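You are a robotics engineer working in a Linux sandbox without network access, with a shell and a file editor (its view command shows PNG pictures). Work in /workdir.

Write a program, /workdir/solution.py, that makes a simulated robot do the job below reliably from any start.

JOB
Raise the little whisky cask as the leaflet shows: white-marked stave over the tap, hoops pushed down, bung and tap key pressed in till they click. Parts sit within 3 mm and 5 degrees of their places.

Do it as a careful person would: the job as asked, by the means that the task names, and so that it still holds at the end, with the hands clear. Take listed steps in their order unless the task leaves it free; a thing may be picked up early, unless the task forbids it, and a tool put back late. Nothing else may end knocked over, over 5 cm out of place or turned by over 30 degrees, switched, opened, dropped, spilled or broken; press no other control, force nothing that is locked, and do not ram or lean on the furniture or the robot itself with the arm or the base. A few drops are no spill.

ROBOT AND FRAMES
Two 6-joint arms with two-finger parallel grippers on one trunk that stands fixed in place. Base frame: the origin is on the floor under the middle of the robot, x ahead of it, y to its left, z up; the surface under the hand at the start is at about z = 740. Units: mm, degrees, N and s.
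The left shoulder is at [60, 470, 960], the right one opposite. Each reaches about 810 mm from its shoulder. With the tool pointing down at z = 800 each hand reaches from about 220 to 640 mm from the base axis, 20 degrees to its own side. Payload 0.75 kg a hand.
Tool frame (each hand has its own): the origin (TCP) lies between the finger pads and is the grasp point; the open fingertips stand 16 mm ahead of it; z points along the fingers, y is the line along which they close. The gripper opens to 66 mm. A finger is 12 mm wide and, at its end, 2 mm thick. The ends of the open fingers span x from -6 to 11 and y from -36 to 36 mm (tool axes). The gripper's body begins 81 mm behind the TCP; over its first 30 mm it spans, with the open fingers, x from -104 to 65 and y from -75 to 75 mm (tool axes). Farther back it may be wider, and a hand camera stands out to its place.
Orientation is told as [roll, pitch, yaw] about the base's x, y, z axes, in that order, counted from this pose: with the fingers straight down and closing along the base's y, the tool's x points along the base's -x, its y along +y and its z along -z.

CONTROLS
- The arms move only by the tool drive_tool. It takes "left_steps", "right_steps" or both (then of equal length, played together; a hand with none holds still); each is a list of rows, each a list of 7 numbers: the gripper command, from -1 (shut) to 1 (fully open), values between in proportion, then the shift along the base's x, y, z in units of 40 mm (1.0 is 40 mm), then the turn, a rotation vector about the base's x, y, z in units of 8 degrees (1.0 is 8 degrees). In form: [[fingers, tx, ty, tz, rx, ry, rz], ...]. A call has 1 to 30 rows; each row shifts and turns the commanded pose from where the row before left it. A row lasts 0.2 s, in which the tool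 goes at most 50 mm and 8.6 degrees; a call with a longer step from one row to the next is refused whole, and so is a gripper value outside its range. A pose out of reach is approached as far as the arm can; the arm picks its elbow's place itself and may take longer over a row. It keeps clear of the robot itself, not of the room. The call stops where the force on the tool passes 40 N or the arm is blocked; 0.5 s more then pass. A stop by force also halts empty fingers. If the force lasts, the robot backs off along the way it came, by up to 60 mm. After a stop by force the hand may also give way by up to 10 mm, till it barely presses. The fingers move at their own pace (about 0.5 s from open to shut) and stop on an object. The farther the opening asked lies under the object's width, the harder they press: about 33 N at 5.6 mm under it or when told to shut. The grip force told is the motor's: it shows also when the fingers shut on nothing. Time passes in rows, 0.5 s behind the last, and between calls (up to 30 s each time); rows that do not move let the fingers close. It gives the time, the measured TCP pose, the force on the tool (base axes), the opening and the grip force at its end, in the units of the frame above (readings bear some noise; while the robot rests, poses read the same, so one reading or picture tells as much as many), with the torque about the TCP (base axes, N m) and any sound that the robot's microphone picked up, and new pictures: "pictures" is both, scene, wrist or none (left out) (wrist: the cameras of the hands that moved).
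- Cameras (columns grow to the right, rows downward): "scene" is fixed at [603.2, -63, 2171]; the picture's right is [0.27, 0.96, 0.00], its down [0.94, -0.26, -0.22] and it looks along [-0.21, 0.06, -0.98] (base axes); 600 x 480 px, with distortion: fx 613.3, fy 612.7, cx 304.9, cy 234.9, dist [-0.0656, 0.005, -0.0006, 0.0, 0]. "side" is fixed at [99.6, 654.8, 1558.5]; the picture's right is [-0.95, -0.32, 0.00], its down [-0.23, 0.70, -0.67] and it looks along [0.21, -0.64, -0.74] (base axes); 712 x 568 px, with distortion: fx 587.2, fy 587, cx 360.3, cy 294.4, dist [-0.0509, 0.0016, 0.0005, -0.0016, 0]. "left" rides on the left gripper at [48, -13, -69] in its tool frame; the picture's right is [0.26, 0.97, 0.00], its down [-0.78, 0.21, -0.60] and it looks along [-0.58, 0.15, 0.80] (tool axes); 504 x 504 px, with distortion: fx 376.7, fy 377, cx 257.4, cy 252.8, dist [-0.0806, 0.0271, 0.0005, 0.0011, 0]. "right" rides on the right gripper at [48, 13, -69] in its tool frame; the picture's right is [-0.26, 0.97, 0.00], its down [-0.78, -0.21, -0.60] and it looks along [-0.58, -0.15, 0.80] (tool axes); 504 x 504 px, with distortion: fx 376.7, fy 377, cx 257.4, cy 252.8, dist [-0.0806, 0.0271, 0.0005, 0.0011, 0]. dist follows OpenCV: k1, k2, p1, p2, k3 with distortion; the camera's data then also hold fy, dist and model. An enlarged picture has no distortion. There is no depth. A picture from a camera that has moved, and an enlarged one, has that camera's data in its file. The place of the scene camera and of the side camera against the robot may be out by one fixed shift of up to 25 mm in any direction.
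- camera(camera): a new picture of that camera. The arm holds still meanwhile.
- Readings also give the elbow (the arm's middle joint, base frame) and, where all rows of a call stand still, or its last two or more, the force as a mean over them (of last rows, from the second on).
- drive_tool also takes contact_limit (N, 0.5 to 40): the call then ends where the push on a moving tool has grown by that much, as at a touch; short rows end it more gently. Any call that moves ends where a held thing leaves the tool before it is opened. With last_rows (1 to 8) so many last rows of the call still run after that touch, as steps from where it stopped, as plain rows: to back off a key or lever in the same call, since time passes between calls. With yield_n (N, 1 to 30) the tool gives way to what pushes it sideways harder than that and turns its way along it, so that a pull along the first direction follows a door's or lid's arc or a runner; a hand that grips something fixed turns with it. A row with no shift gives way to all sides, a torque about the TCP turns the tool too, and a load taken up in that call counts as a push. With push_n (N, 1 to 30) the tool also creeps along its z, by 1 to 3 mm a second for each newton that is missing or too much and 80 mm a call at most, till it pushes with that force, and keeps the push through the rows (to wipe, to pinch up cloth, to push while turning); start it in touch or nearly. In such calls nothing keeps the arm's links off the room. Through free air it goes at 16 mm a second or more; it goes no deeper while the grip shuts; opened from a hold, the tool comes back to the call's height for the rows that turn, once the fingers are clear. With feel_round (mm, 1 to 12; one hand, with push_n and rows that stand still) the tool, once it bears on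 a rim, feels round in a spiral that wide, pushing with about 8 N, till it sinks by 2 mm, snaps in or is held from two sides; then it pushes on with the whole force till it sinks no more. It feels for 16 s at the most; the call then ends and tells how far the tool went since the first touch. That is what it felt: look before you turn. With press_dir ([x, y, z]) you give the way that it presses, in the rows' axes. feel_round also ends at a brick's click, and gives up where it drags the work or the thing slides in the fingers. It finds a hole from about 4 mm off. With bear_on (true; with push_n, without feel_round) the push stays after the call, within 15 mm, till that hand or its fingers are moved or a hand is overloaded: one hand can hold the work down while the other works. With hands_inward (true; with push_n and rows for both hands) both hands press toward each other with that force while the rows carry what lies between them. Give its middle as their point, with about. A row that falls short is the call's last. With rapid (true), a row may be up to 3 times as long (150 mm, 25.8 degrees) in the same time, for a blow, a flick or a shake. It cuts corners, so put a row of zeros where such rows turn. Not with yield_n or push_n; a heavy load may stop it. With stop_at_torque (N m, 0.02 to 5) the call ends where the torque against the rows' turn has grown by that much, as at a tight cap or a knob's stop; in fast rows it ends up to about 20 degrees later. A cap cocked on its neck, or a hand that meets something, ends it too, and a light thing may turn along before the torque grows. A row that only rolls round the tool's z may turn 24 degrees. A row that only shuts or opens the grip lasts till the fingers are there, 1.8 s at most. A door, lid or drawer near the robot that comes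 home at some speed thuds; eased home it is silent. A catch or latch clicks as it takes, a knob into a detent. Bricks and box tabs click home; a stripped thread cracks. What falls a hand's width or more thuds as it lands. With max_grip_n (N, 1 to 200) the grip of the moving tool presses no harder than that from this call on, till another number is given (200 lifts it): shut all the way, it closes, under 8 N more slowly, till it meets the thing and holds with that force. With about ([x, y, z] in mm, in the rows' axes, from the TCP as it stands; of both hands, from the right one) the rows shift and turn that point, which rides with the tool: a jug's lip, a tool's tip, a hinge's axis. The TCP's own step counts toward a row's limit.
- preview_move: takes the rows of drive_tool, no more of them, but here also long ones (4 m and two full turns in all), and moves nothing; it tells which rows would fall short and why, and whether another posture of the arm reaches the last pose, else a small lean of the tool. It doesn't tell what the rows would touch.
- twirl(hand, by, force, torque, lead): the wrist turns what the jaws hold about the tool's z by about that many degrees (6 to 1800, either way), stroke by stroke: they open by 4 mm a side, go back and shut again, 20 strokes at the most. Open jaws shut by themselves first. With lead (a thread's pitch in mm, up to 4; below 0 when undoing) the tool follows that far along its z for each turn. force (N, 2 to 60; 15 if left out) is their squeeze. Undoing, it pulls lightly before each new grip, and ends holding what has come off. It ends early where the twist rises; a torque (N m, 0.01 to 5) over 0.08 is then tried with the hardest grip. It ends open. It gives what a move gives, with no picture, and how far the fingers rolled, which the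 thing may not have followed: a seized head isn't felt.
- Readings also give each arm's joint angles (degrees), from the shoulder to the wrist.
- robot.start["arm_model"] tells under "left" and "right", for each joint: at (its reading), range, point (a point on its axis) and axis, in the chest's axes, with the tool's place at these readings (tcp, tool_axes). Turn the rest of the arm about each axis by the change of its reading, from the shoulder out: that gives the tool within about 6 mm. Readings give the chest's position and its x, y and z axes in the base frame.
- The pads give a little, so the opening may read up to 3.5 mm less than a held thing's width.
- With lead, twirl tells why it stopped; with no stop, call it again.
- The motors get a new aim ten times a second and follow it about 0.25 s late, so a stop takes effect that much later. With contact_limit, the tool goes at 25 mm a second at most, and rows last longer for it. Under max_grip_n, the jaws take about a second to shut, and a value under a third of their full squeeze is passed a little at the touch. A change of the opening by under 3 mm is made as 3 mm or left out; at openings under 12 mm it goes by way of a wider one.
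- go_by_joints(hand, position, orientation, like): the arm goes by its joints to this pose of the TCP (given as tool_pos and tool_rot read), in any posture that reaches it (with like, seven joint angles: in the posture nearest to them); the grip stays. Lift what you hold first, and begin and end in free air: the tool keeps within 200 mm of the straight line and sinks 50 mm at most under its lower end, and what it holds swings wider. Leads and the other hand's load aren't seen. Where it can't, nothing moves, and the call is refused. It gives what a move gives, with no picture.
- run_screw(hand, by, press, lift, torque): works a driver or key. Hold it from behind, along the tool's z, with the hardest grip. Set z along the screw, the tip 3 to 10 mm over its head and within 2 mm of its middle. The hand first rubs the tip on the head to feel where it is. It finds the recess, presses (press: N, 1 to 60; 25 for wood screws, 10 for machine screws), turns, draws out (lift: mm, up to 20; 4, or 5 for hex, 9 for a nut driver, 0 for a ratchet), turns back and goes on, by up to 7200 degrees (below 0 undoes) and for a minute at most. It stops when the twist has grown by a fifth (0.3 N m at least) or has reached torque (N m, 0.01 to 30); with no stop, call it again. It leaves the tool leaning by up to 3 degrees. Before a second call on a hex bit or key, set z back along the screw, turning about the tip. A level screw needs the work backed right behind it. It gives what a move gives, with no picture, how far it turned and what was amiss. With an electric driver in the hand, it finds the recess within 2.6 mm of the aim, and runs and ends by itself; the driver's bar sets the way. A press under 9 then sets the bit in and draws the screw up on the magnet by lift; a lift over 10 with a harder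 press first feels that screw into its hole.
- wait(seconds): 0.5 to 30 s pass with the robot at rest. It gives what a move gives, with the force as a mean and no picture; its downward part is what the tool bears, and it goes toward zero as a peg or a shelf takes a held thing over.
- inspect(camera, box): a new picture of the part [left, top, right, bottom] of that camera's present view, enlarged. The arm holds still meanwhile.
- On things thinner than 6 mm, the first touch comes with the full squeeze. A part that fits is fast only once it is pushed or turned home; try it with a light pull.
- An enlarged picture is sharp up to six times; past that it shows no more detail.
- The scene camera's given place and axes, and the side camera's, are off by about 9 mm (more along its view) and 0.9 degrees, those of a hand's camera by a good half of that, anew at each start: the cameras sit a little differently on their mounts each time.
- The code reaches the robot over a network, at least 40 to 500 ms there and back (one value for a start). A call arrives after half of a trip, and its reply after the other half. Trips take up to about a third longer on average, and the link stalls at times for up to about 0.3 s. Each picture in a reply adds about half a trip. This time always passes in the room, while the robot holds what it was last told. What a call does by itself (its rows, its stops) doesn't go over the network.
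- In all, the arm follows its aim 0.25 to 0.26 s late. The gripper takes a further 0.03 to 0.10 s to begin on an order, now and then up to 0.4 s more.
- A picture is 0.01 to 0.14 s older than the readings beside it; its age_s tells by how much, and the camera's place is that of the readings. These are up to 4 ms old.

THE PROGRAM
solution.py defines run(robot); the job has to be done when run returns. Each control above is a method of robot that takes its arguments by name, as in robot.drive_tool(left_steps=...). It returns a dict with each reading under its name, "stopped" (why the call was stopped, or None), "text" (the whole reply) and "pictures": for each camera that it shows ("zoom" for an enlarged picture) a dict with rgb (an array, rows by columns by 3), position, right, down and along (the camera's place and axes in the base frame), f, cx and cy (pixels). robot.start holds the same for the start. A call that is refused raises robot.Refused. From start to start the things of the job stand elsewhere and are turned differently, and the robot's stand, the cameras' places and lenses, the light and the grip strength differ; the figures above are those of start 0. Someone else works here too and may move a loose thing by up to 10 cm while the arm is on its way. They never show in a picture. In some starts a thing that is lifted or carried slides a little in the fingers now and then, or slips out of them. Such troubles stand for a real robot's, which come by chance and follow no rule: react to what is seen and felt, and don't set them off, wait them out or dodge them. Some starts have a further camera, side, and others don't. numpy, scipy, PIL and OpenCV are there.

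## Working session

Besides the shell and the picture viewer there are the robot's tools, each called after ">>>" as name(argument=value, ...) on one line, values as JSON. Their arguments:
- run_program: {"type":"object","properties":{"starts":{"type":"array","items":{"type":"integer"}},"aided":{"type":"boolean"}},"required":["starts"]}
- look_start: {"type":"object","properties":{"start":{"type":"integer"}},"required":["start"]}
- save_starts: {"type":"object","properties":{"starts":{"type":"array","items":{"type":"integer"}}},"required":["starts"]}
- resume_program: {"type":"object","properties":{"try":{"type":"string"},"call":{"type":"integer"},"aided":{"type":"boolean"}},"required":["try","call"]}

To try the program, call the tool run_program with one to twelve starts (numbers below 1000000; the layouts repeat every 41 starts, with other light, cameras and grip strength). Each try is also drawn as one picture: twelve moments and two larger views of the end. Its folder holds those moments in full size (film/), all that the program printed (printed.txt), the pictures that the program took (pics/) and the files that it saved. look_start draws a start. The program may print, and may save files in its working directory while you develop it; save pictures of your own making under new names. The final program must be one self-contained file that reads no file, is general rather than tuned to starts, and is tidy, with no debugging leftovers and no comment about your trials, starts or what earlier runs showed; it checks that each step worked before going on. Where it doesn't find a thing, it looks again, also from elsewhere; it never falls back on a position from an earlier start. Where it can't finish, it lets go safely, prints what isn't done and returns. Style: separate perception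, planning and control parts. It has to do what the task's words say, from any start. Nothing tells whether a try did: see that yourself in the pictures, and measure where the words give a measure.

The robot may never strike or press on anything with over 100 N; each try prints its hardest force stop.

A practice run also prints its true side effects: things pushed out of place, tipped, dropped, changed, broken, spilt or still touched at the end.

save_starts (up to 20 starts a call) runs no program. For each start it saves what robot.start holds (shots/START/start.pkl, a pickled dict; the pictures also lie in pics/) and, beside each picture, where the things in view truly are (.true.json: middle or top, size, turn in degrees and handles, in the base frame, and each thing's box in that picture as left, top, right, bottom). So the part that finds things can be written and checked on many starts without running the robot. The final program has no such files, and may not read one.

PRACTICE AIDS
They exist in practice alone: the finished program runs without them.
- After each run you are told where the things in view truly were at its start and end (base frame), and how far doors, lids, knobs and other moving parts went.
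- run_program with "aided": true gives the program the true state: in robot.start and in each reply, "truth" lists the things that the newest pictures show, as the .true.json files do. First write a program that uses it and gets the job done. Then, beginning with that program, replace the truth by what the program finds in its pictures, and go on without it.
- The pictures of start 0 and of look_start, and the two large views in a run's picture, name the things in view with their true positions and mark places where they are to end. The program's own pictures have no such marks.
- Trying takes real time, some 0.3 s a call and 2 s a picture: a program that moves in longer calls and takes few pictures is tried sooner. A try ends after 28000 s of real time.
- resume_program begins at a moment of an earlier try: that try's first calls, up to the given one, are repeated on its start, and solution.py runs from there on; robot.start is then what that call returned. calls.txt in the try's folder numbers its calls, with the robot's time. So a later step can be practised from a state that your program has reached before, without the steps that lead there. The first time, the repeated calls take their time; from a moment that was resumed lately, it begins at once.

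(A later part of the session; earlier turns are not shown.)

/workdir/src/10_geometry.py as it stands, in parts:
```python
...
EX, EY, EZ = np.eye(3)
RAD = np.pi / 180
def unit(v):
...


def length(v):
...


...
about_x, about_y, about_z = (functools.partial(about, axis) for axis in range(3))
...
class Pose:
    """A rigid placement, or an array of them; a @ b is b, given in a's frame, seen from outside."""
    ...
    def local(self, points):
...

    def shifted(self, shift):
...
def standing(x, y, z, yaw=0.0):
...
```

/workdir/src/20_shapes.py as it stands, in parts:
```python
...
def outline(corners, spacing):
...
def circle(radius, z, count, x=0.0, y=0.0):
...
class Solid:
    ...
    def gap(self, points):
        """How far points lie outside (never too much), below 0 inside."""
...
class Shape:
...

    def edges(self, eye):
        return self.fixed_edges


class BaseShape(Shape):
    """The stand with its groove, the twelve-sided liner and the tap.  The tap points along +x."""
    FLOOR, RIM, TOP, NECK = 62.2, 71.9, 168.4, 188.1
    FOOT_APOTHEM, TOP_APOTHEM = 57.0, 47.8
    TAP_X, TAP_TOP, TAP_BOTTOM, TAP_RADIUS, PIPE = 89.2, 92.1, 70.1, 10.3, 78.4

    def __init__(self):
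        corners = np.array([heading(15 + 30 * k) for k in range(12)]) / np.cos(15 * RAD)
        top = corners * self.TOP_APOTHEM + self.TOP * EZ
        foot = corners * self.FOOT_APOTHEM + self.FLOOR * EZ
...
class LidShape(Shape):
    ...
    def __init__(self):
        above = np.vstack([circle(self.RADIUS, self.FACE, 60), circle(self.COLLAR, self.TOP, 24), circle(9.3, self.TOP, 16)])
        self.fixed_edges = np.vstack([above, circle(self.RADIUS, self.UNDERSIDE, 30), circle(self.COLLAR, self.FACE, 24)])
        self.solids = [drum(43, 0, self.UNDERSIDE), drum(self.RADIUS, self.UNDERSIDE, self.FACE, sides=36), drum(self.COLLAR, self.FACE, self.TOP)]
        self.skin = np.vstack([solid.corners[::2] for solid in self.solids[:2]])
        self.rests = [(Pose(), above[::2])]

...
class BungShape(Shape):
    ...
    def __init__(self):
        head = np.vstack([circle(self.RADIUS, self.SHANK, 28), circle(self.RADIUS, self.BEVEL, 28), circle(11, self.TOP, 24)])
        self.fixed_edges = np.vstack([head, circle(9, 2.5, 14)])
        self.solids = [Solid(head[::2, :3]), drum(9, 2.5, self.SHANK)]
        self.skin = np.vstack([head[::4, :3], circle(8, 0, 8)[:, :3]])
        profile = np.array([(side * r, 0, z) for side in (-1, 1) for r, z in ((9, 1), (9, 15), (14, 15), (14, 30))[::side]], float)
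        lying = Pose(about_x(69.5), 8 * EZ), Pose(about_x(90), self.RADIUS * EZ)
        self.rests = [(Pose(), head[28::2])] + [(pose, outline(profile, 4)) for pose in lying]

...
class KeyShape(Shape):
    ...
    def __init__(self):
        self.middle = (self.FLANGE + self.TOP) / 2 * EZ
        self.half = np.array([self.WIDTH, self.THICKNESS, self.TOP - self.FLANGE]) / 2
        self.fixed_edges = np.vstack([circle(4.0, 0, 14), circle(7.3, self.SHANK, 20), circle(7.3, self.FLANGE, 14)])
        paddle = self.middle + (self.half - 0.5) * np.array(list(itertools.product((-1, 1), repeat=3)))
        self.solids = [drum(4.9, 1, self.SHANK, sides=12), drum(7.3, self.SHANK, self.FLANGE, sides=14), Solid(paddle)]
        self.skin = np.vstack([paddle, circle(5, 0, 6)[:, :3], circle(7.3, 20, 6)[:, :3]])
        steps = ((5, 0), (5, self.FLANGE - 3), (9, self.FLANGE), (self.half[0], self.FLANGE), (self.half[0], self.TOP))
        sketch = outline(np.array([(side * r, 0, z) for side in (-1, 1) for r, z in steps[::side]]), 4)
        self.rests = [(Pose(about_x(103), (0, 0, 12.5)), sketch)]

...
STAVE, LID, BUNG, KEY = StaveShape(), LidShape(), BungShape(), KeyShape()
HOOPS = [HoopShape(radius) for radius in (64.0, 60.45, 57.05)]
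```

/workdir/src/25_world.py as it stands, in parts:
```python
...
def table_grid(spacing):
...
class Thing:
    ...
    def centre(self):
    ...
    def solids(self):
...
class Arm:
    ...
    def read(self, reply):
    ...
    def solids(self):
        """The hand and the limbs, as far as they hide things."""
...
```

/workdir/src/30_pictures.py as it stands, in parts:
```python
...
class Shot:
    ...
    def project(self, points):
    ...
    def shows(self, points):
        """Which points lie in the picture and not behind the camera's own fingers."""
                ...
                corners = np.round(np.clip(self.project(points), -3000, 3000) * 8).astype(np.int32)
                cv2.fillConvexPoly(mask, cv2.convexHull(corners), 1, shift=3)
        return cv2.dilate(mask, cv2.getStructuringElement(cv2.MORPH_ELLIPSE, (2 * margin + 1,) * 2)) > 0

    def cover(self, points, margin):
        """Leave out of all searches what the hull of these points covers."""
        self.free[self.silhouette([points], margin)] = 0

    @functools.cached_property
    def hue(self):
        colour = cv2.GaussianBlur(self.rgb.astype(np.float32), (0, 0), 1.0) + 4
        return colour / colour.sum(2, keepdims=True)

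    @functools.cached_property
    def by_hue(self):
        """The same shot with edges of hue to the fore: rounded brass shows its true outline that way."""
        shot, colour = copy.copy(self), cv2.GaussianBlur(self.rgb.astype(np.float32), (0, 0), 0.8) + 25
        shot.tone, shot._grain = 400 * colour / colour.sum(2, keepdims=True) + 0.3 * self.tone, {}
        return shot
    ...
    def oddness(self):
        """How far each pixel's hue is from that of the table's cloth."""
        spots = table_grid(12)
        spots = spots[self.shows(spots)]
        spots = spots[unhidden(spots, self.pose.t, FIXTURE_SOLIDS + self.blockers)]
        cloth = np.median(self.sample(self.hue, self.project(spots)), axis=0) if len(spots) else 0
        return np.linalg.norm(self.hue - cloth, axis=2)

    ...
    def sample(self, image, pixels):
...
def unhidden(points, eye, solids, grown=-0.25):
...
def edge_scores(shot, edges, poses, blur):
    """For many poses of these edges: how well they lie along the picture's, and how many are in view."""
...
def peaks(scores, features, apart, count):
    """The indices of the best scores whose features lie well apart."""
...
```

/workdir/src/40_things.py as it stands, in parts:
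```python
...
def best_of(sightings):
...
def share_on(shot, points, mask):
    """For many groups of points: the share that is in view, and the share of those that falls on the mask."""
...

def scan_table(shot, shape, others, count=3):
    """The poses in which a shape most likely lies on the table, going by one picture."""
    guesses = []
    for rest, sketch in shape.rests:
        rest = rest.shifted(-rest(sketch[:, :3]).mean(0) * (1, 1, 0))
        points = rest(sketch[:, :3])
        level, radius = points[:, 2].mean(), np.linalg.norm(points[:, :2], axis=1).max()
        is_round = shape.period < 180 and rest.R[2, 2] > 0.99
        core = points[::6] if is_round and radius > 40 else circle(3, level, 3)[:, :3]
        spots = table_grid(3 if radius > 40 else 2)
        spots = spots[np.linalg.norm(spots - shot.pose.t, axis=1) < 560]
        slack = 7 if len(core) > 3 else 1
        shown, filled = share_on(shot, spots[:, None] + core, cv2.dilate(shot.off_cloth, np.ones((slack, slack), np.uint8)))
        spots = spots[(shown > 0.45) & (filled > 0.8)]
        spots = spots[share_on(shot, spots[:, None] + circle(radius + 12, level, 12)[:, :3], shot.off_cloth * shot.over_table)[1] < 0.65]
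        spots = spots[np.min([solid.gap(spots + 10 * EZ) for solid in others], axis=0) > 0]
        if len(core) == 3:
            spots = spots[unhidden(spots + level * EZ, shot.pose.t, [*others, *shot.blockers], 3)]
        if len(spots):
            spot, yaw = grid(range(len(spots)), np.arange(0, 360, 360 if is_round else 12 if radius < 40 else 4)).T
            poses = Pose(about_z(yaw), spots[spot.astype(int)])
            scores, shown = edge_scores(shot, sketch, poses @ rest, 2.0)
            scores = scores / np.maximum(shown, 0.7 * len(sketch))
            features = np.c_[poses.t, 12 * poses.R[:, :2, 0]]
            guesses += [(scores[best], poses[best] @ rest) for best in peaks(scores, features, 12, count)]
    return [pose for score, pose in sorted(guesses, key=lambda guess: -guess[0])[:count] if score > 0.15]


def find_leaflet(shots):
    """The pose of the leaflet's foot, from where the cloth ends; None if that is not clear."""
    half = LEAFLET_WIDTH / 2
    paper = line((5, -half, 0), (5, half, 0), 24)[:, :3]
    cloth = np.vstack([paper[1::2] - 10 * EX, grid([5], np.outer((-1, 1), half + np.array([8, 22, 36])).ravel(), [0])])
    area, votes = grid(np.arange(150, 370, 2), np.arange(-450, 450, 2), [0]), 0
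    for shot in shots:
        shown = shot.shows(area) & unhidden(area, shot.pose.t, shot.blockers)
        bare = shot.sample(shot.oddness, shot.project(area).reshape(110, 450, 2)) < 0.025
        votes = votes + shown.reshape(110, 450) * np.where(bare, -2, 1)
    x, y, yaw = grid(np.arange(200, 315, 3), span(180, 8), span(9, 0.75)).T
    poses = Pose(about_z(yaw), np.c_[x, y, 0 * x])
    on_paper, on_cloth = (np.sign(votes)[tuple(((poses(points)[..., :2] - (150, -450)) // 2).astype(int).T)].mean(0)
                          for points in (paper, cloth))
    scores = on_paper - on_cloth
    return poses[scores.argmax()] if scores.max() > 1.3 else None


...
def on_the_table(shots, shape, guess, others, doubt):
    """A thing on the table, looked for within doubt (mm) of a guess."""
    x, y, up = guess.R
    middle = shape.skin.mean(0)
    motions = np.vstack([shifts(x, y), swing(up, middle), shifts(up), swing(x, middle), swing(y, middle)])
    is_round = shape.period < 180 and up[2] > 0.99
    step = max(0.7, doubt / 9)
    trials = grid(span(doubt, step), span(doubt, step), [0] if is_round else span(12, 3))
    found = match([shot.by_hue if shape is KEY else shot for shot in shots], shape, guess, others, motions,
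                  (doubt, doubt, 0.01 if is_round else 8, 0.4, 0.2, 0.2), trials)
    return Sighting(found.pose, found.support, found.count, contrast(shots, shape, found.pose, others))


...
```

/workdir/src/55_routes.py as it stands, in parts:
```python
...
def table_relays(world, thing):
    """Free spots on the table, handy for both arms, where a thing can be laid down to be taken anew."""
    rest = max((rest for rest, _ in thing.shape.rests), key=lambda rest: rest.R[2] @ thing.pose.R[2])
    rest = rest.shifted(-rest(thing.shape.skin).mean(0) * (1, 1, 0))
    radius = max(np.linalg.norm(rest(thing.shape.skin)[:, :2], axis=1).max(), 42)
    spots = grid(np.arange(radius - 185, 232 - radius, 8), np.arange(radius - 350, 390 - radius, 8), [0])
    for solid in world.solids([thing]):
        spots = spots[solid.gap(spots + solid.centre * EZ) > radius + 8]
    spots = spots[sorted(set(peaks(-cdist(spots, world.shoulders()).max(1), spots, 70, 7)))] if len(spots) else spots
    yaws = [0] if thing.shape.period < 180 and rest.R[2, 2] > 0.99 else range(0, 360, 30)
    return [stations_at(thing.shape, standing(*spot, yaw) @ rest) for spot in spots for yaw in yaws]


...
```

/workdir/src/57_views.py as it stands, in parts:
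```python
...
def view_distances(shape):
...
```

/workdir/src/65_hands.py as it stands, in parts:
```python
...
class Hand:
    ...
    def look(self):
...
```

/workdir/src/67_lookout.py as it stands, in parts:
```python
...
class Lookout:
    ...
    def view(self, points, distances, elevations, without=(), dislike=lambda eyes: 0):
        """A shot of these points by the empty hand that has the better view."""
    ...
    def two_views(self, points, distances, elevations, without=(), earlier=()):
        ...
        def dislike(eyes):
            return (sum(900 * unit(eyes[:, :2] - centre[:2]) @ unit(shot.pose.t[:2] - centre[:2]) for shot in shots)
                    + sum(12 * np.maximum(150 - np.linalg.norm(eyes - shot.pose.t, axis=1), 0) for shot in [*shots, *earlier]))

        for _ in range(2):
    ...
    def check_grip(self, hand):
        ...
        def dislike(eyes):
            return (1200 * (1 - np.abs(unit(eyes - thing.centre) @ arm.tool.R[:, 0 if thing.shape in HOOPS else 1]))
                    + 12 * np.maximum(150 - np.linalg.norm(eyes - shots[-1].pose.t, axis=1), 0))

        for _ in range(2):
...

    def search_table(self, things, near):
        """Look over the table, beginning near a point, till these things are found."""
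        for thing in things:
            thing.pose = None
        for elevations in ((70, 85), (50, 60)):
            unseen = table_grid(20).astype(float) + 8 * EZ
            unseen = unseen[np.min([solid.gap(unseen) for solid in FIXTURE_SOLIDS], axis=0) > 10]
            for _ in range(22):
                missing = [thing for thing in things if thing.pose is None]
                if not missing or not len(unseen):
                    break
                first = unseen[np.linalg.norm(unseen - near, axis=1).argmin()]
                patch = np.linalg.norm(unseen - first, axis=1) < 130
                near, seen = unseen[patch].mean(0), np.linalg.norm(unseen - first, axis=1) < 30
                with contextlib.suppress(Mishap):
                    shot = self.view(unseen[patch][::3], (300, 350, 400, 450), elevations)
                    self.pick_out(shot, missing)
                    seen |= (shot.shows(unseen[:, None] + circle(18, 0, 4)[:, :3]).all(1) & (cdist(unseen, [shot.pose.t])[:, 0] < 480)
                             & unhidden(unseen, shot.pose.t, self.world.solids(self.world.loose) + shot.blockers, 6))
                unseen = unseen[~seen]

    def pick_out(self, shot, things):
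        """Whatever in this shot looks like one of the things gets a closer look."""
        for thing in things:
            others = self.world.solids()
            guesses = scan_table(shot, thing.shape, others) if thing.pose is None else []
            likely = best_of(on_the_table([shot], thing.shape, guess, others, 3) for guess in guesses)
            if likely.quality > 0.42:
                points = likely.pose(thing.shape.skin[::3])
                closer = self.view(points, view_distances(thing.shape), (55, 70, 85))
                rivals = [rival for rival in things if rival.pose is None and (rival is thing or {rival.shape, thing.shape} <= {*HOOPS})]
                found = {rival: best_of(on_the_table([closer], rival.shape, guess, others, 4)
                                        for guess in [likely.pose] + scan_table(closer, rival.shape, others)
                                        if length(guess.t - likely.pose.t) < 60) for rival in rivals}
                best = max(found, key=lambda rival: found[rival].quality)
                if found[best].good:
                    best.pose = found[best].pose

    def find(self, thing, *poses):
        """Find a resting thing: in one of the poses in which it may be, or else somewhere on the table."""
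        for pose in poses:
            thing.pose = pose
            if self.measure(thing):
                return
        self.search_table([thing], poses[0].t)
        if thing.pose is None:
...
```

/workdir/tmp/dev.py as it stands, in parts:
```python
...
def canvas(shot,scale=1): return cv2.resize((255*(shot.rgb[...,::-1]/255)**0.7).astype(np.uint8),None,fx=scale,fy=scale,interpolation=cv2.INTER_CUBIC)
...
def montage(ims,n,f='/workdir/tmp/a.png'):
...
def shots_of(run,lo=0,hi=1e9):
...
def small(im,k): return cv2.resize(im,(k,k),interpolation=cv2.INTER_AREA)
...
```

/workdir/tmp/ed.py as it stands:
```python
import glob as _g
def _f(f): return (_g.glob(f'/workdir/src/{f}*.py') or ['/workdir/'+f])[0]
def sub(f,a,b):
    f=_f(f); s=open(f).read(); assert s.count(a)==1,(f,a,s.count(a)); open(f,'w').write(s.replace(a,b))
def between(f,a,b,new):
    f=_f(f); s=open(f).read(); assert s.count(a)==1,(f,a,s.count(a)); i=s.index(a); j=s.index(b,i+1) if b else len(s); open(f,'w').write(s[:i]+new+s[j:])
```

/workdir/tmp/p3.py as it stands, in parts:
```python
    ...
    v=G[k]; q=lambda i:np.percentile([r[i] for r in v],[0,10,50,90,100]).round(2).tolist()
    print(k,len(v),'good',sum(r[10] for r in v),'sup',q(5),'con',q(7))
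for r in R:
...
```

View /workdir/tmp/a.png

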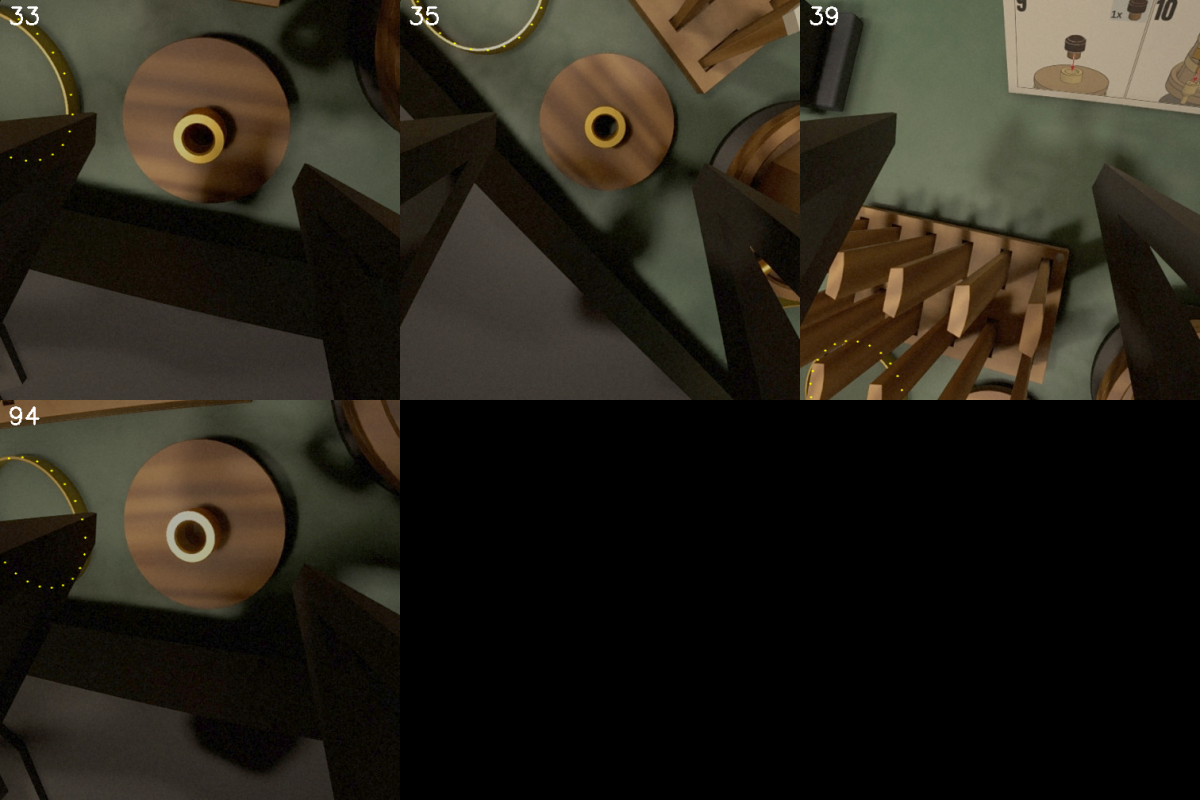

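```bash
cd /workdir && grep -n "rests" src/*.py | cut -c1-190; sed -n '/^class StaveShape/,/^class RackShape/p' src/20_shapes.py; sed -n '/^def edge_scores/,/^def [a-z_]*(/p' src/30_pictures.py; sed -n '/^def peaks/,/^def /p' src/*.py; cat src/57_views.py | sed -n '1,52p'
```

```text
src/20_shapes.py:87:    A loose thing also has its rests: the poses in which it lies on the table, each with a
src/20_shapes.py:92:    solids, rests, period, marks = (), (), 360, np.zeros((1, 3))
src/20_shapes.py:139:        self.rests = [(Pose(about_x(roll), (0, 0, 4.5)), sketch) for roll in (-90, 90)]
src/20_shapes.py:178:        self.rests = [(Pose(), np.vstack([circle(self.top_radius, self.HEIGHT, 36), circle(radius, 0, 24)]))]
src/20_shapes.py:190:        self.rests = [(Pose(), above[::2])]
src/20_shapes.py:207:        self.rests = [(Pose(), head[28::2])] + [(pose, outline(profile, 4)) for pose in lying]
src/20_shapes.py:226:        self.rests = [(Pose(about_x(103), (0, 0, 12.5)), sketch)]
src/40_things.py:59:    for rest, sketch in shape.rests:
src/55_routes.py:38:        up = KEY.rests[0][0].R[2]
src/55_routes.py:68:    """The stations for a thing that rests in this pose, one for each of its symmetries."""
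src/55_routes.py:162:    rest = max((rest for rest, _ in thing.shape.rests), key=lambda rest: rest.R[2] @ thing.pose.R[2])
src/55_routes.py:182:    """The moves that bring a thing from where it rests to its home."""
src/65_hands.py:108:        """Grip a thing where it rests, after a last look at it."""
class StaveShape(Shape):
    """The origin is in the middle of the foot; z runs to the narrow top, the rounded side faces -y."""
    LENGTH, THICKNESS, CHEST = 140.0, 9.0, (0, -4.5, 96)

    def __init__(self):
        def section(outer, inner, z):
            return np.array([[-inner, 4.5, z], [inner, 4.5, z], [outer, -2.4, z], [outer / 2, -4.0, z],
                             [0, -4.5, z], [-outer / 2, -4.0, z], [-outer, -2.4, z]])
        top, foot = section(13.75, 11.6, self.LENGTH), section(16.6, 14.9, 0.0)
        sides = [line(top[k], foot[k], 12) for k in (0, 1, 2, 6)]
        self.fixed_edges = np.vstack([outline(top, 3.5), outline(foot, 5), *sides])
        self.solids = [Solid(np.vstack([top, foot]))]
        self.skin = np.vstack([top, foot, *[side[:, :3] for side in sides]])
        self.marks = np.outer((0, self.LENGTH), EZ)
        sketch = outline(np.array([top[2], foot[2], foot[6], top[6]]), 7)
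        self.rests = [(Pose(about_x(roll), (0, 0, 4.5)), sketch) for roll in (-90, 90)]


class RackShape(Shape):
def edge_scores(shot, edges, poses, blur):
    """For many poses of these edges: how well they lie along the picture's, and how many are in view."""
    if not len(edges):
        return np.zeros((2, len(poses.t)))
    scores, counts = [], []
    for first in range(0, len(poses.t), 2000):
        seen = shot.pose.inverse() @ poses[first:first + 2000]
        local = seen(edges[:, :3]).astype(np.float32)
        ways = (edges[:, 3:] @ seen.R.swapaxes(-1, -2)).astype(np.float32)
        along = unit(ways[..., :2] * local[..., 2:] - local[..., :2] * ways[..., 2:])
        pixels = shot.image_of(local)
        inside = (pixels > 2).all(-1) & (pixels < shot.size - 3).all(-1) & (shot.sample(shot.free, pixels) > 0)
        scores.append(-((shot.sample(shot.grain(blur), pixels) * doubled(along)).sum(-1) * inside).sum(-1))
        counts.append(inside.sum(-1))
    return np.concatenate(scores), np.concatenate(counts)


def peaks(scores, features, apart, count):
def peaks(scores, features, apart, count):
    """The indices of the best scores whose features lie well apart."""
    scores, best = scores.copy(), []
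    for _ in range(count):
        best.append(int(scores.argmax()))
        scores[np.linalg.norm(features - features[best[-1]], axis=1) < apart] = -1e9
    return best


def best_shifts(shot, edges, reach, blur, count, variants=((0, 1.0),)):
# ======================================================================================
# Planning: views, and pushes with the fingertips
# ======================================================================================

AIM_RAY = unit([0, -0.25, 1])


def view_postures(arm, centre, distances, elevations):
    """Postures in which the hand's camera looks at a point through the gap of the open fingers."""
    distance, elevation, azimuth, roll = grid(distances, elevations, np.arange(0, 360, 20), np.arange(0, 360, 30)).T
    R = about_z(azimuth) @ about_y(-90 - elevation) @ about_z(roll)
    cameras = Pose(R @ axes_from(AIM_RAY, EY).T, centre - R[..., 2] * distance[:, None])
    q = arm.joints_for(cameras @ arm.mount.inverse(), 8)
    return q[np.isfinite(q[:, 0])]


def view_distances(shape):
    return np.ptp(shape.skin, axis=0).max() * 0.7 + np.array([130, 180, 250, 330])


def best_view(room, points, solids, distances, elevations, dislike):
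    """(cost, posture) for a near view of these points with few of them hidden; dislike rates the camera's places."""
    arm, centre = room.arm, points.mean(0)
    postures = view_postures(arm, centre, distances, elevations)
    if not len(postures):
        return np.inf, None
    eyes = (arm.tool_at(postures) @ arm.mount).t
    costs = 0.5 * travel(postures, arm.q) + 4 * np.linalg.norm(eyes - centre, axis=1) + dislike(eyes)
    costs += 200 * strain(postures) + 8 * np.maximum(np.abs(postures[:, 3]) - 70, 0)
    order = np.argsort(costs)[:700]
    order = order[room.at(postures[order]) > 25]
    order = order[np.sort(np.unique(np.round(eyes[order]), axis=0, return_index=True)[1])][:50]
    totals = [costs[k] + 2500 * (1 - unhidden(points, eyes[k], solids).mean()) for k in order]
    return (min(totals), postures[order[np.argmin(totals)]]) if totals else (np.inf, None)


Push = collections.namedtuple("Push", "kind cost point outward depth arm tool", defaults=(None, None))
# The shut fingers touch with their very edge, hook over a stave's top, or stand with their end across a hoop's rim.
BY_EDGE, BY_HOOK, BY_END = "edge", "hook", "end"
GUIDED_BELOW = CASK_TOP - 6


def waiting_pose(push, tool):
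    out, up = (22, 12) if push.kind == BY_EDGE else (7, 24)
    return tool.shifted(out * push.outward + up * EZ)


def pushing_pose(arm, push, solids):
    """(cost, tool) for the shut fingers to touch a push's point from outside, as steeply as can be."""
    tilts = {BY_EDGE: np.arange(15, 71, 5), BY_HOOK: np.arange(-55, 16, 10), BY_END: np.arange(-5, 36, 10)}[push.kind]
    swivel, tilt, roll = grid(span(75, 15), tilts, np.arange(0, 360, 15)).T
    R = about_z(azimuth_of(push.outward) + swivel) @ about_y(tilt) @ about_z(roll) @ FINGERS_DOWN
```

```bash
cd /workdir && cat > tmp/e1.py <<'E'
exec(open('tmp/ed.py').read())
sub('20_shapes','''    A loose thing also has its rests: the poses in which it lies on the table, each with a
    sketch of the edges that show from anywhere above.  It looks the same after a turn by period.
    Its marks are the points that have to be in the right place when it is put somewhere.
''','''    A loose thing also has its rests: the poses in which it lies on the table, with its middle
    over the origin.  It looks the same after a turn by period.  Its marks are the points that
    have to be in the right place when it is put somewhere.
''')
sub('20_shapes','''    def edges(self, eye):
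        return self.fixed_edges

''','''    def edges(self, eye):
        return self.fixed_edges

    def tipped(self, angle, height):
        """The rest in which it is turned about x, with its origin at this height."""
        pose = Pose(about_x(angle), height * EZ)
        return pose.shifted(-pose(self.skin).mean(0) * (1, 1, 0))

    def is_round(self, pose):
        """Whether in this pose it is the same from all sides."""
        return self.period < 180 and abs(pose.R[2, 2]) > 0.99

''')
sub('20_shapes','''        sketch = outline(np.array([top[2], foot[2], foot[6], top[6]]), 7)
        self.rests = [(Pose(about_x(roll), (0, 0, 4.5)), sketch) for roll in (-90, 90)]
''','''        self.rests = [self.tipped(angle, self.THICKNESS / 2) for angle in (-90, 90)]
''')
sub('20_shapes','''        self.rests = [(Pose(), np.vstack([circle(self.top_radius, self.HEIGHT, 36), circle(radius, 0, 24)]))]
''','')
sub('20_shapes','''        self.rests = [(Pose(), above[::2])]
''','')
sub('20_shapes','''solids, rests, period, marks = (), (), 360''','''solids, rests, period, marks = (), (Pose(),), 360''')
sub('20_shapes','''        above = np.vstack([circle(self.RADIUS, self.FACE, 60), circle(self.COLLAR, self.TOP, 24), circle(9.3, self.TOP, 16)])
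        self.fixed_edges = np.vstack([above, circle(self.RADIUS, self.UNDERSIDE, 30), circle(self.COLLAR, self.FACE, 24)])
''','''        self.fixed_edges = np.vstack([circle(self.RADIUS, self.FACE, 60), circle(self.COLLAR, self.TOP, 24), circle(9.3, self.TOP, 16),
                                      circle(self.RADIUS, self.UNDERSIDE, 30), circle(self.COLLAR, self.FACE, 24)])
''')
between('20_shapes','''        profile = np.array([(side * r''','''
    def edges''','''        self.rests = [Pose(), self.tipped(69.5, 8.0), self.tipped(90, self.RADIUS)]
''')
between('20_shapes','''        steps = ((5, 0), (5, self.FLANGE - 3)''','''
    def edges''','''        self.rests = [self.tipped(103, 12.5)]
''')
sub('55_routes','KEY.rests[0][0].R[2]','KEY.rests[0].R[2]')
sub('55_routes','''    rest = max((rest for rest, _ in thing.shape.rests), key=lambda rest: rest.R[2] @ thing.pose.R[2])
    rest = rest.shifted(-rest(thing.shape.skin).mean(0) * (1, 1, 0))
''','''    rest = max(thing.shape.rests, key=lambda rest: rest.R[2] @ thing.pose.R[2])
''')
sub('55_routes','[0] if thing.shape.period < 180 and rest.R[2, 2] > 0.99 else','[0] if thing.shape.is_round(rest) else')
sub('40_things','''    is_round = shape.period < 180 and up[2] > 0.99
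    step = max(0.7, doubt / 9)
''','''    is_round, step = shape.is_round(guess), max(0.7, doubt / 9)
''')
between('40_things','def scan_table(','def find_leaflet','''def likely_spots(shot, shape, rest, others):
    """The spots on the table at which something of about this size covers the cloth."""
    skin = rest(shape.skin)
    level, radius = skin[:, 2].mean(), np.linalg.norm(skin[:, :2], axis=1).max()
    is_ring = shape.is_round(rest) and radius > 40
    core, slack = (circle(radius, level, 10), 7) if is_ring else (circle(3, level, 3), 1)
    spots = table_grid(3 if radius > 40 else 2)
    spots = spots[np.linalg.norm(spots - shot.pose.t, axis=1) < 560]
    shown, filled = share_on(shot, spots[:, None] + core[:, :3], cv2.dilate(shot.off_cloth, np.ones((slack, slack), np.uint8)))
    spots = spots[(shown > 0.45) & (filled > 0.8)]
    spots = spots[share_on(shot, spots[:, None] + circle(radius + 12, level, 12)[:, :3], shot.off_cloth * shot.over_table)[1] < 0.65]
    spots = spots[np.min([solid.gap(spots + 10 * EZ) for solid in others], axis=0) > 0]
    return spots if is_ring else spots[unhidden(spots + level * EZ, shot.pose.t, [*others, *shot.blockers], 3)]


@functools.cache
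def aspect(shape, rest, yaw, elevation):
    """Some of the edges that a resting shape, turned by yaw, shows to an eye that lies toward +x."""
    eye = (standing(0, 0, 0, yaw) @ rest).local(about_y(-elevation) @ (300 * EX))
    edges = shape.edges(eye)
    edges = edges[unhidden(edges[:, :3], eye, shape.solids)]
    return edges[::1 + len(edges) // 70]


def scan_table(shot, shape, others, count=3):
    """The poses in which a shape most likely lies on the table, going by one picture."""
    tried = []
    for rest in shape.rests:
        spots = likely_spots(shot, shape, rest, others)
        x, y, z = unit(shot.pose.t - spots).T
        azimuths, elevations = np.arctan2(y, x) / RAD, np.round(np.arcsin(z) / RAD, -1)
        yaws = range(0, 360, 360 if shape.is_round(rest) else 4 if shape is STAVE else 12)
        for yaw, elevation in itertools.product(yaws, set(elevations)):
            poses = Pose(about_z(azimuths + yaw), spots)[elevations == elevation] @ rest
            edges = aspect(shape, rest, yaw, elevation)
            scores, shown = edge_scores(shot, edges, poses, 2.0)
            tried.append((scores / np.maximum(shown, 0.7 * len(edges)), poses.R, poses.t))
    if not tried:
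        return []
    scores, R, t = map(np.concatenate, zip(*tried))
    return [Pose(R[best], t[best]) for best in peaks(scores, np.c_[t, 12 * R[:, :, 2], 40 * R[:, 2]], 12, count) if scores[best] > 0.15]


''')
E
python3 tmp/e1.py; timeout 200 python3 tmp/p4.py | cut -c1-200; time (timeout 560 python3 tmp/p2.py tmp/p2a.pkl 020_start0 020_start1 020_start3 020_start4 020_start9 020_start5 &
timeout 560 python3 tmp/p2.py tmp/p2b.pkl 020_start7 020_start8 020_start10 020_start11 020_start12 020_start32; wait); sed -i 's/print(k,len(v),/print(k,len({r[:2] for r in v}),/' tmp/p3.py; python3 tmp/p3.py | grep -v "start12.*bung - "
```

```text
53 [([-117.4, -334.5, 15.0], -18, 69, '0.90 0.97'), ([-115.1, -335.1, 20.0], -166, 0, '0.35 0.72'), ([54.9, -375.3, 14.1], -95, 90, '0.46 0.00')]
55 [([-127.8, -276.4, 14.0], -29, 90, '0.46 0.51'), ([-125.2, -283.4, 14.0], 151, 90, '0.49 0.30'), ([-117.3, -334.7, 15.0], -19, 69, '0.81 0.91')]
76 [([-126.8, -277.2, 14.0], -30, 90, '0.55 0.00'), ([-117.3, -334.5, 15.0], -19, 69, '0.89 0.91'), ([-124.4, -284.4, 14.0], 147, 90, '0.35 0.00')]
82 [([-117.5, -334.5, 15.0], -19, 69, '0.87 0.98'), ([-121.2, -283.1, 15.0], 150, 69, '0.36 0.00'), ([-114.4, -333.4, 20.0], 37, 0, '0.42 0.73')]
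84 [([-116.0, -334.1, 20.0], 131, 0, '0.51 0.73'), ([-117.5, -334.6, 15.0], -19, 70, '0.84 0.95'), ([-124.7, -277.8, 14.0], -30, 90, '0.44 0.03')]
116 [([-114.8, -336.2, 20.0], 162, 0, '0.47 0.74'), ([-117.4, -334.4, 15.0], -18, 70, '0.90 0.95'), ([-122.8, -283.7, 15.0], 141, 70, '0.40 0.08')]
118 [([-117.5, -334.4, 15.0], -19, 70, '0.91 0.94'), ([-113.1, -339.7, 20.0], -51, 0, '0.51 0.65'), ([-116.1, -333.6, 15.0], -56, 69, '0.48 0.69')]
122 [([-113.7, -339.1, 20.0], -97, 0, '0.47 0.67'), ([-117.5, -334.5, 15.0], -18, 70, '0.86 0.94'), ([-169.7, 30.8, 13.9], 88, 90, '0.48 0.05')]
('bung', '-') 24 good 15 sup [0.54, 0.62, 0.72, 0.89, 0.91] con [0.0, 0.26, 0.88, 0.95, 0.98]
('bung', 'bung') 36 good 46 sup [0.48, 0.55, 0.9, 0.98, 1.0] con [0.55, 0.79, 0.93, 0.98, 0.99]
('bung', 'tap key') 2 good 0 sup [0.63, 0.63, 0.65, 0.67, 0.68] con [0.41, 0.41, 0.42, 0.43, 0.44]
('large hoop', 'large hoop') 73 good 80 sup [0.59, 0.73, 0.84, 0.9, 0.94] con [0.5, 0.66, 0.89, 0.99, 1.0]
('large hoop', 'medium hoop') 4 good 3 sup [0.57, 0.58, 0.6, 0.64, 0.66] con [0.73, 0.77, 0.85, 0.87, 0.88]
('lid', 'lid') 56 good 56 sup [0.73, 0.79, 0.88, 0.93, 0.98] con [0.24, 0.8, 0.95, 1.0, 1.0]
('lid', 'medium hoop') 6 good 4 sup [0.63, 0.64, 0.78, 0.88, 0.88] con [-0.6, -0.45, -0.08, 0.04, 0.25]
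('lid', 'small hoop') 3 good 2 sup [0.67, 0.68, 0.72, 0.72, 0.73] con [0.09, 0.1, 0.12, 0.21, 0.23]
('medium hoop', 'large hoop') 7 good 3 sup [0.54, 0.57, 0.61, 0.66, 0.67] con [0.63, 0.71, 0.79, 0.88, 0.9]
('medium hoop', 'medium hoop') 63 good 83 sup [0.61, 0.74, 0.87, 0.93, 0.96] con [0.68, 0.8, 0.97, 1.0, 1.0]
('medium hoop', 'small hoop') 1 good 0 sup [0.63, 0.63, 0.63, 0.63, 0.63] con [0.73, 0.73, 0.73, 0.73, 0.73]
('small hoop', 'medium hoop') 9 good 5 sup [0.57, 0.57, 0.63, 0.75, 0.77] con [0.58, 0.73, 0.88, 0.95, 0.98]
('small hoop', 'small hoop') 45 good 51 sup [0.59, 0.66, 0.83, 0.92, 0.94] con [0.39, 0.62, 0.89, 0.97, 0.99]
('tap key', '-') 11 good 2 sup [0.63, 0.63, 0.67, 0.74, 0.93] con [-0.77, -0.05, 0.07, 0.48, 0.82]
('tap key', 'tap key') 70 good 71 sup [0.66, 0.72, 0.82, 0.89, 1.0] con [0.6, 0.87, 0.99, 1.0, 1.0]
020_start0 28 lid small hoop d 5 sup 0.73 n 51 c 0.12 dist 300 [-102.  299.   10.]
020_start1 41 bung - d 109 sup 0.77 n 53 c 0.30 dist 276 [-163.  -79.   14.]
020_start9 63 lid medium hoop d 9 sup 0.88 n 41 c -0.08 dist 287 [  80. -181.   10.]
020_start9 63 lid medium hoop d 9 sup 0.88 n 41 c -0.08 dist 287 [  80. -181.   10.]
020_start9 63 lid medium hoop d 9 sup 0.88 n 41 c -0.08 dist 287 [  80. -181.   10.]
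020_start7 38 bung - d 275 sup 0.62 n 32 c 0.92 dist 307 [140. 406.  17.]
020_start8 63 tap key - d 56 sup 0.72 n 25 c 0.82 dist 408 [-91. 234.   8.]
020_start11 27 lid small hoop d 7 sup 0.72 n 60 c 0.23 dist 323 [-107.  304.   10.]
020_start12 64 lid medium hoop d 7 sup 0.79 n 53 c -0.38 dist 286 [ 102. -165.   10.]
020_start12 90 tap key - d 66 sup 0.75 n 63 c -0.06 dist 411 [-157. -187.    8.]

020_start1 37 bung sup 0.95 n 76 c 0.55 dist 201 [ 122. -311.   17.]
020_start4 78 large hoop sup 0.88 n 86 c 0.50 dist 286 [ -80. -185.    7.]
020_start4 78 large hoop sup 0.88 n 86 c 0.50 dist 286 [ -80. -185.    7.]
020_start4 78 large hoop sup 0.88 n 86 c 0.50 dist 286 [ -80. -185.    7.]
020_start4 90 lid sup 0.82 n 128 c 0.24 dist 207 [-86. 145.  10.]
020_start9 37 small hoop sup 0.83 n 138 c 0.54 dist 287 [-122.  317.    7.]
020_start7 42 small hoop sup 0.89 n 161 c 0.39 dist 285 [-119.  313.    7.]
020_start7 42 small hoop sup 0.89 n 161 c 0.39 dist 285 [-119.  313.    7.]
020_start7 42 small hoop sup 0.89 n 161 c 0.39 dist 285 [-119.  313.    7.]
020_start32 38 small hoop sup 0.64 n 138 c 0.51 dist 335 [-103.  311.    7.]
real	3m23.543s
user	6m5.244s
sys	0m6.855s
```

```bash
cd /workdir && cat > tmp/p1.py <<'E'
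exec(open('/workdir/tmp/b11.py').read().split("if __name__")[0])
ims=[];ms=[]
for r,n in (('020_start4',90),('020_start7',42),('020_start1',37),('020_start4',78)):
    x=shots_of(r,n,n)[0]; ims.append(small(canvas(x),330)); ms.append(small(np.dstack([x.off_cloth*255]*3),330))
montage(ims+ms,4)
E
timeout 300 python3 tmp/p1.py
```

```text
(no output)
```

View /workdir/tmp/a.png

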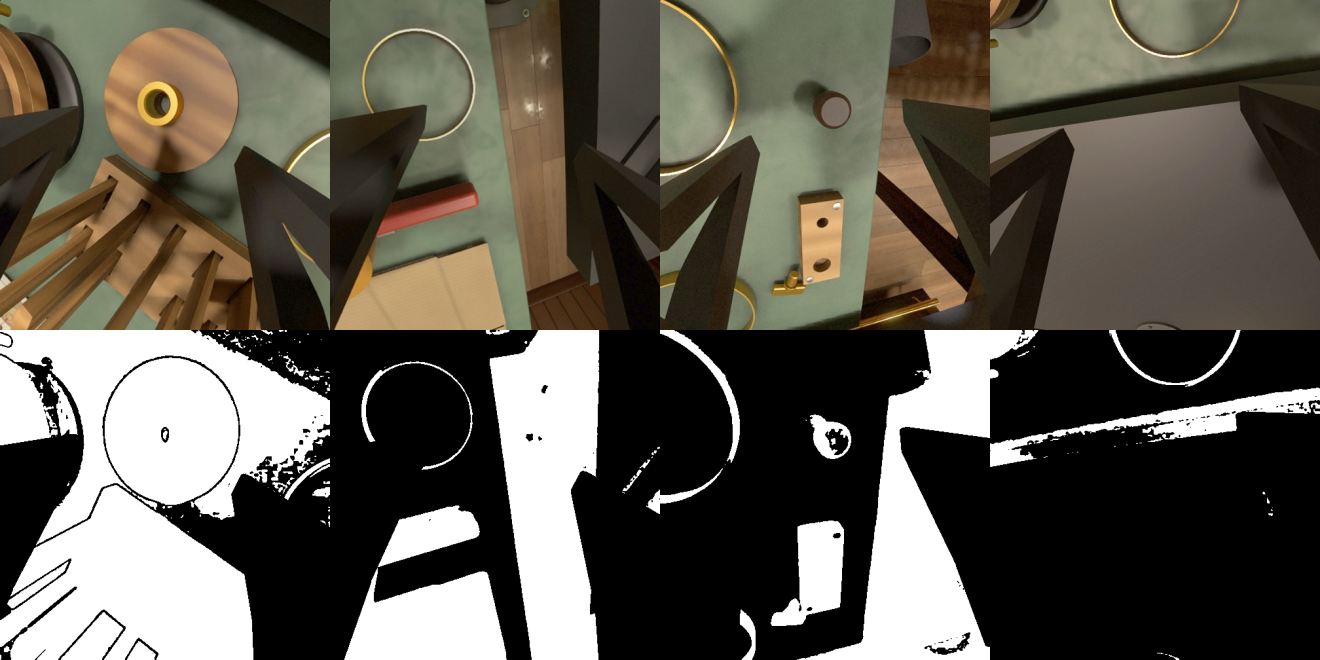

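```bash
cd /workdir && cat > tmp/e1.py <<'E'
exec(open('tmp/ed.py').read())
between('30_pictures','''        """How far each pixel's hue is from that of the table's cloth."""''','''
    @functools.cached_property
    def off_cloth''','''        """How far each pixel's hue is from that of the table's green cloth."""
        spots = table_grid(12)
        hues = self.sample(self.hue, np.vstack([self.project(spots[self.shows(spots)]), self.centre]))
        green = hues[:, 1] - hues[:, 0]
        return np.linalg.norm(self.hue - np.median(hues[green > np.percentile(green, 90) - 0.04], axis=0), axis=2)
''')
between('67_lookout','    def search_table(','    def find(','''    def search_table(self, things, near):
        """Look over the table, always where there is most hope, till these things are found."""
        for thing in things:
            thing.pose = None
        spots = table_grid(20) + 8 * EZ
        spots = spots[np.min([solid.gap(spots) for solid in self.world.solids()], axis=0) > 10]
        hope, patches, shots = np.exp(-np.linalg.norm(spots - near, axis=1) / 400), cdist(spots, spots) < 130, []
        for _ in range(30):
            missing = [thing for thing in things if thing.pose is None]
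            if not missing:
                break
            patch = patches[(patches @ hope).argmax()]
            patch = patch & (hope > 0.4 * hope[patch].max())
            hope[patch] *= 0.5
            with contextlib.suppress(Mishap):
                shot = self.view(spots[patch][::3], (300, 350, 400, 450), (55, 70, 85), dislike=lambda eyes: sameness(eyes, shots))
                shots.append(shot)
                self.pick_out(shot, missing)
                hope[shot.shows(spots[:, None] + circle(18, 0, 4)[:, :3]).all(1) & (cdist(spots, [shot.pose.t])[:, 0] < 480)
                     & unhidden(spots, shot.pose.t, self.world.solids(self.world.loose) + shot.blockers, 6)] *= 0.1

    def pick_out(self, shot, things):
        """Whatever in this shot looks like one of the things gets a closer look."""
        for thing in things:
            others = self.world.solids()
            guesses = scan_table(shot, thing.shape, others) if thing.pose is None else []
            likely = best_of(on_the_table([shot], thing.shape, guess, others, 3) for guess in guesses)
            if likely.quality > 0.42 and likely.contrast > 0.3:
                points = likely.pose(thing.shape.skin[::3])
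                closer = self.view(points, view_distances(thing.shape), (55, 70, 85), dislike=lambda eyes: sameness(eyes, [shot]))
                rivals = [rival for rival in things if rival.pose is None and (rival is thing or {rival.shape, thing.shape} <= {*HOOPS})]
                found = {rival: best_of(on_the_table([closer], rival.shape, guess, others, 4)
                                        for guess in [likely.pose] + scan_table(closer, rival.shape, others)
                                        if length(guess.t - likely.pose.t) < 60) for rival in rivals}
                best = max(found, key=lambda rival: found[rival].quality)
                if found[best].quality > 0.6 and found[best].count > 45 and found[best].contrast > 0.35:
                    best.pose = found[best].pose

''')
sub('67_lookout','''            return (sum(900 * unit(eyes[:, :2] - centre[:2]) @ unit(shot.pose.t[:2] - centre[:2]) for shot in shots)
                    + sum(12 * np.maximum(150 - np.linalg.norm(eyes - shot.pose.t, axis=1), 0) for shot in [*shots, *earlier]))
''','''            return (sum(900 * unit(eyes[:, :2] - centre[:2]) @ unit(shot.pose.t[:2] - centre[:2]) for shot in shots)
                    + sameness(eyes, [*shots, *earlier]))
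''')
sub('67_lookout','''                    + 12 * np.maximum(150 - np.linalg.norm(eyes - shots[-1].pose.t, axis=1), 0))
''','''                    + sameness(eyes, shots[-1:]))
''')
sub('57_views','''def best_view(''','''def sameness(eyes, shots):
    """A cost for camera places near those of earlier shots."""
    return sum(12 * np.maximum(150 - np.linalg.norm(eyes - shot.pose.t, axis=1), 0) for shot in shots)


def best_view(''')
E
python3 tmp/e1.py; (timeout 560 python3 tmp/p2.py tmp/p2a.pkl 020_start0 020_start1 020_start3 020_start4 020_start9 020_start5 &
timeout 560 python3 tmp/p2.py tmp/p2b.pkl 020_start7 020_start8 020_start10 020_start11 020_start12 020_start32; wait); cat >> tmp/p3.py <<'E'
print('close true')
B={}
for r in R:
    if r[2]==r[3] and r[11]<260: B[r[:3]]=max(B.get(r[:3],r),r,key=lambda r:r[9])
for nm in {k[2] for k in B}:
    v=[r for r in B.values() if r[2]==nm]; print(nm,'q',sorted(round(r[8],2) for r in v)[:6],'n',sorted(r[6] for r in v)[:6],len(v))
print('wrong hoop',[(r[0],r[1],r[2],r[3],round(r[8],2),r[6],round(r[11])) for r in R if r[2]!=r[3] and r[8]>0.57 and 'hoop' in r[2]])
E
python3 tmp/p3.py | grep -v "start12.*bung - " | sed 's/np.float64//g'
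```

```text
('bung', '-') 26 good 15 sup [0.54, 0.62, 0.69, 0.89, 0.91] con [0.0, 0.27, 0.86, 0.95, 0.99]
('bung', 'bung') 38 good 48 sup [0.48, 0.55, 0.9, 0.98, 1.0] con [0.63, 0.79, 0.93, 0.98, 0.99]
('bung', 'tap key') 2 good 0 sup [0.63, 0.63, 0.65, 0.67, 0.68] con [0.41, 0.42, 0.43, 0.44, 0.44]
('large hoop', 'large hoop') 73 good 79 sup [0.59, 0.73, 0.84, 0.9, 0.94] con [0.49, 0.66, 0.88, 0.99, 1.0]
('large hoop', 'medium hoop') 4 good 3 sup [0.57, 0.58, 0.6, 0.64, 0.66] con [0.73, 0.77, 0.85, 0.87, 0.88]
('lid', 'lid') 57 good 57 sup [0.73, 0.79, 0.88, 0.93, 0.98] con [0.68, 0.8, 0.94, 1.0, 1.0]
('lid', 'medium hoop') 6 good 4 sup [0.63, 0.64, 0.78, 0.88, 0.88] con [-0.61, -0.45, -0.07, 0.05, 0.25]
('lid', 'small hoop') 3 good 2 sup [0.67, 0.68, 0.72, 0.72, 0.73] con [0.06, 0.06, 0.07, 0.15, 0.18]
('medium hoop', 'large hoop') 6 good 2 sup [0.54, 0.57, 0.62, 0.66, 0.67] con [0.63, 0.7, 0.79, 0.86, 0.9]
('medium hoop', 'medium hoop') 63 good 83 sup [0.61, 0.74, 0.87, 0.93, 0.96] con [0.69, 0.8, 0.97, 1.0, 1.0]
('medium hoop', 'small hoop') 1 good 1 sup [0.63, 0.63, 0.63, 0.63, 0.63] con [0.81, 0.81, 0.81, 0.81, 0.81]
('small hoop', 'medium hoop') 9 good 5 sup [0.57, 0.57, 0.63, 0.75, 0.77] con [0.58, 0.73, 0.88, 0.95, 0.98]
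('small hoop', 'small hoop') 45 good 52 sup [0.59, 0.66, 0.83, 0.92, 0.94] con [0.4, 0.62, 0.9, 0.98, 0.99]
('tap key', '-') 11 good 1 sup [0.63, 0.63, 0.67, 0.71, 0.72] con [-0.7, -0.06, 0.06, 0.38, 0.81]
('tap key', 'tap key') 70 good 71 sup [0.66, 0.72, 0.82, 0.89, 1.0] con [0.62, 0.88, 0.99, 1.0, 1.0]
020_start0 28 lid small hoop d 5 sup 0.73 n 51 c 0.06 dist 300 [-102.  299.   10.]
020_start1 41 bung - d 109 sup 0.77 n 53 c 0.29 dist 276 [-163.  -79.   14.]
020_start9 63 lid medium hoop d 9 sup 0.80 n 40 c -0.04 dist 287 [  80. -181.   10.]
020_start9 63 lid medium hoop d 9 sup 0.88 n 41 c -0.07 dist 287 [  80. -182.   10.]
020_start9 63 lid medium hoop d 9 sup 0.88 n 41 c -0.07 dist 287 [  80. -182.   10.]
020_start7 38 bung - d 275 sup 0.62 n 32 c 0.93 dist 307 [140. 406.  17.]
020_start11 27 lid small hoop d 7 sup 0.72 n 60 c 0.18 dist 323 [-107.  304.   10.]
020_start12 64 lid medium hoop d 7 sup 0.79 n 53 c -0.38 dist 286 [ 102. -165.   10.]
020_start12 90 tap key - d 66 sup 0.71 n 66 c -0.07 dist 413 [-156. -189.    8.]

020_start4 78 large hoop sup 0.88 n 86 c 0.49 dist 286 [ -80. -185.    7.]
020_start4 78 large hoop sup 0.88 n 86 c 0.49 dist 286 [ -80. -185.    7.]
020_start4 78 large hoop sup 0.88 n 86 c 0.49 dist 286 [ -80. -185.    7.]
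020_start9 37 small hoop sup 0.83 n 138 c 0.57 dist 287 [-122.  317.    7.]
020_start7 42 small hoop sup 0.89 n 161 c 0.40 dist 285 [-119.  313.    7.]
020_start7 42 small hoop sup 0.89 n 161 c 0.40 dist 285 [-119.  313.    7.]
020_start7 42 small hoop sup 0.89 n 161 c 0.40 dist 285 [-119.  313.    7.]
020_start32 38 small hoop sup 0.64 n 138 c 0.51 dist 335 [-103.  311.    7.]
close true
large hoop q [(0.5), (0.54), (0.64), (0.7), (0.72), (0.73)] n [87, 89, 94, 129, 170, 177] 17
bung q [0.73, 0.75, (0.76), 0.77, (0.79), (0.84)] n [50, 53, 59, 60, 61, 61] 15
small hoop q [0.66, 0.71, (0.71), (0.74), (0.75), (0.83)] n [181, 183, 183, 183, 183, 184] 10
medium hoop q [(0.65), (0.68), (0.7), (0.79), (0.82), (0.84)] n [96, 113, 132, 158, 171, 178] 16
lid q [(0.62), (0.64), (0.64), (0.71), (0.74), (0.75)] n [80, 107, 107, 108, 110, 123] 19
tap key q [0.16, (0.66), (0.66), (0.66), (0.68), (0.68)] n [36, 39, 64, 67, 75, 76] 22
wrong hoop [('020_start4', 48, 'small hoop', 'medium hoop', (0.68), 74, 372), ('020_start8', 49, 'small hoop', 'medium hoop', (0.58), 81, 316), ('020_start11', 33, 'small hoop', 'medium hoop', (0.72), 75, 417), ('020_start12', 110, 'small hoop', 'medium hoop', (0.73), 70, 406), ('020_start12', 114, 'large hoop', 'medium hoop', (0.59), 70, 354)]
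```

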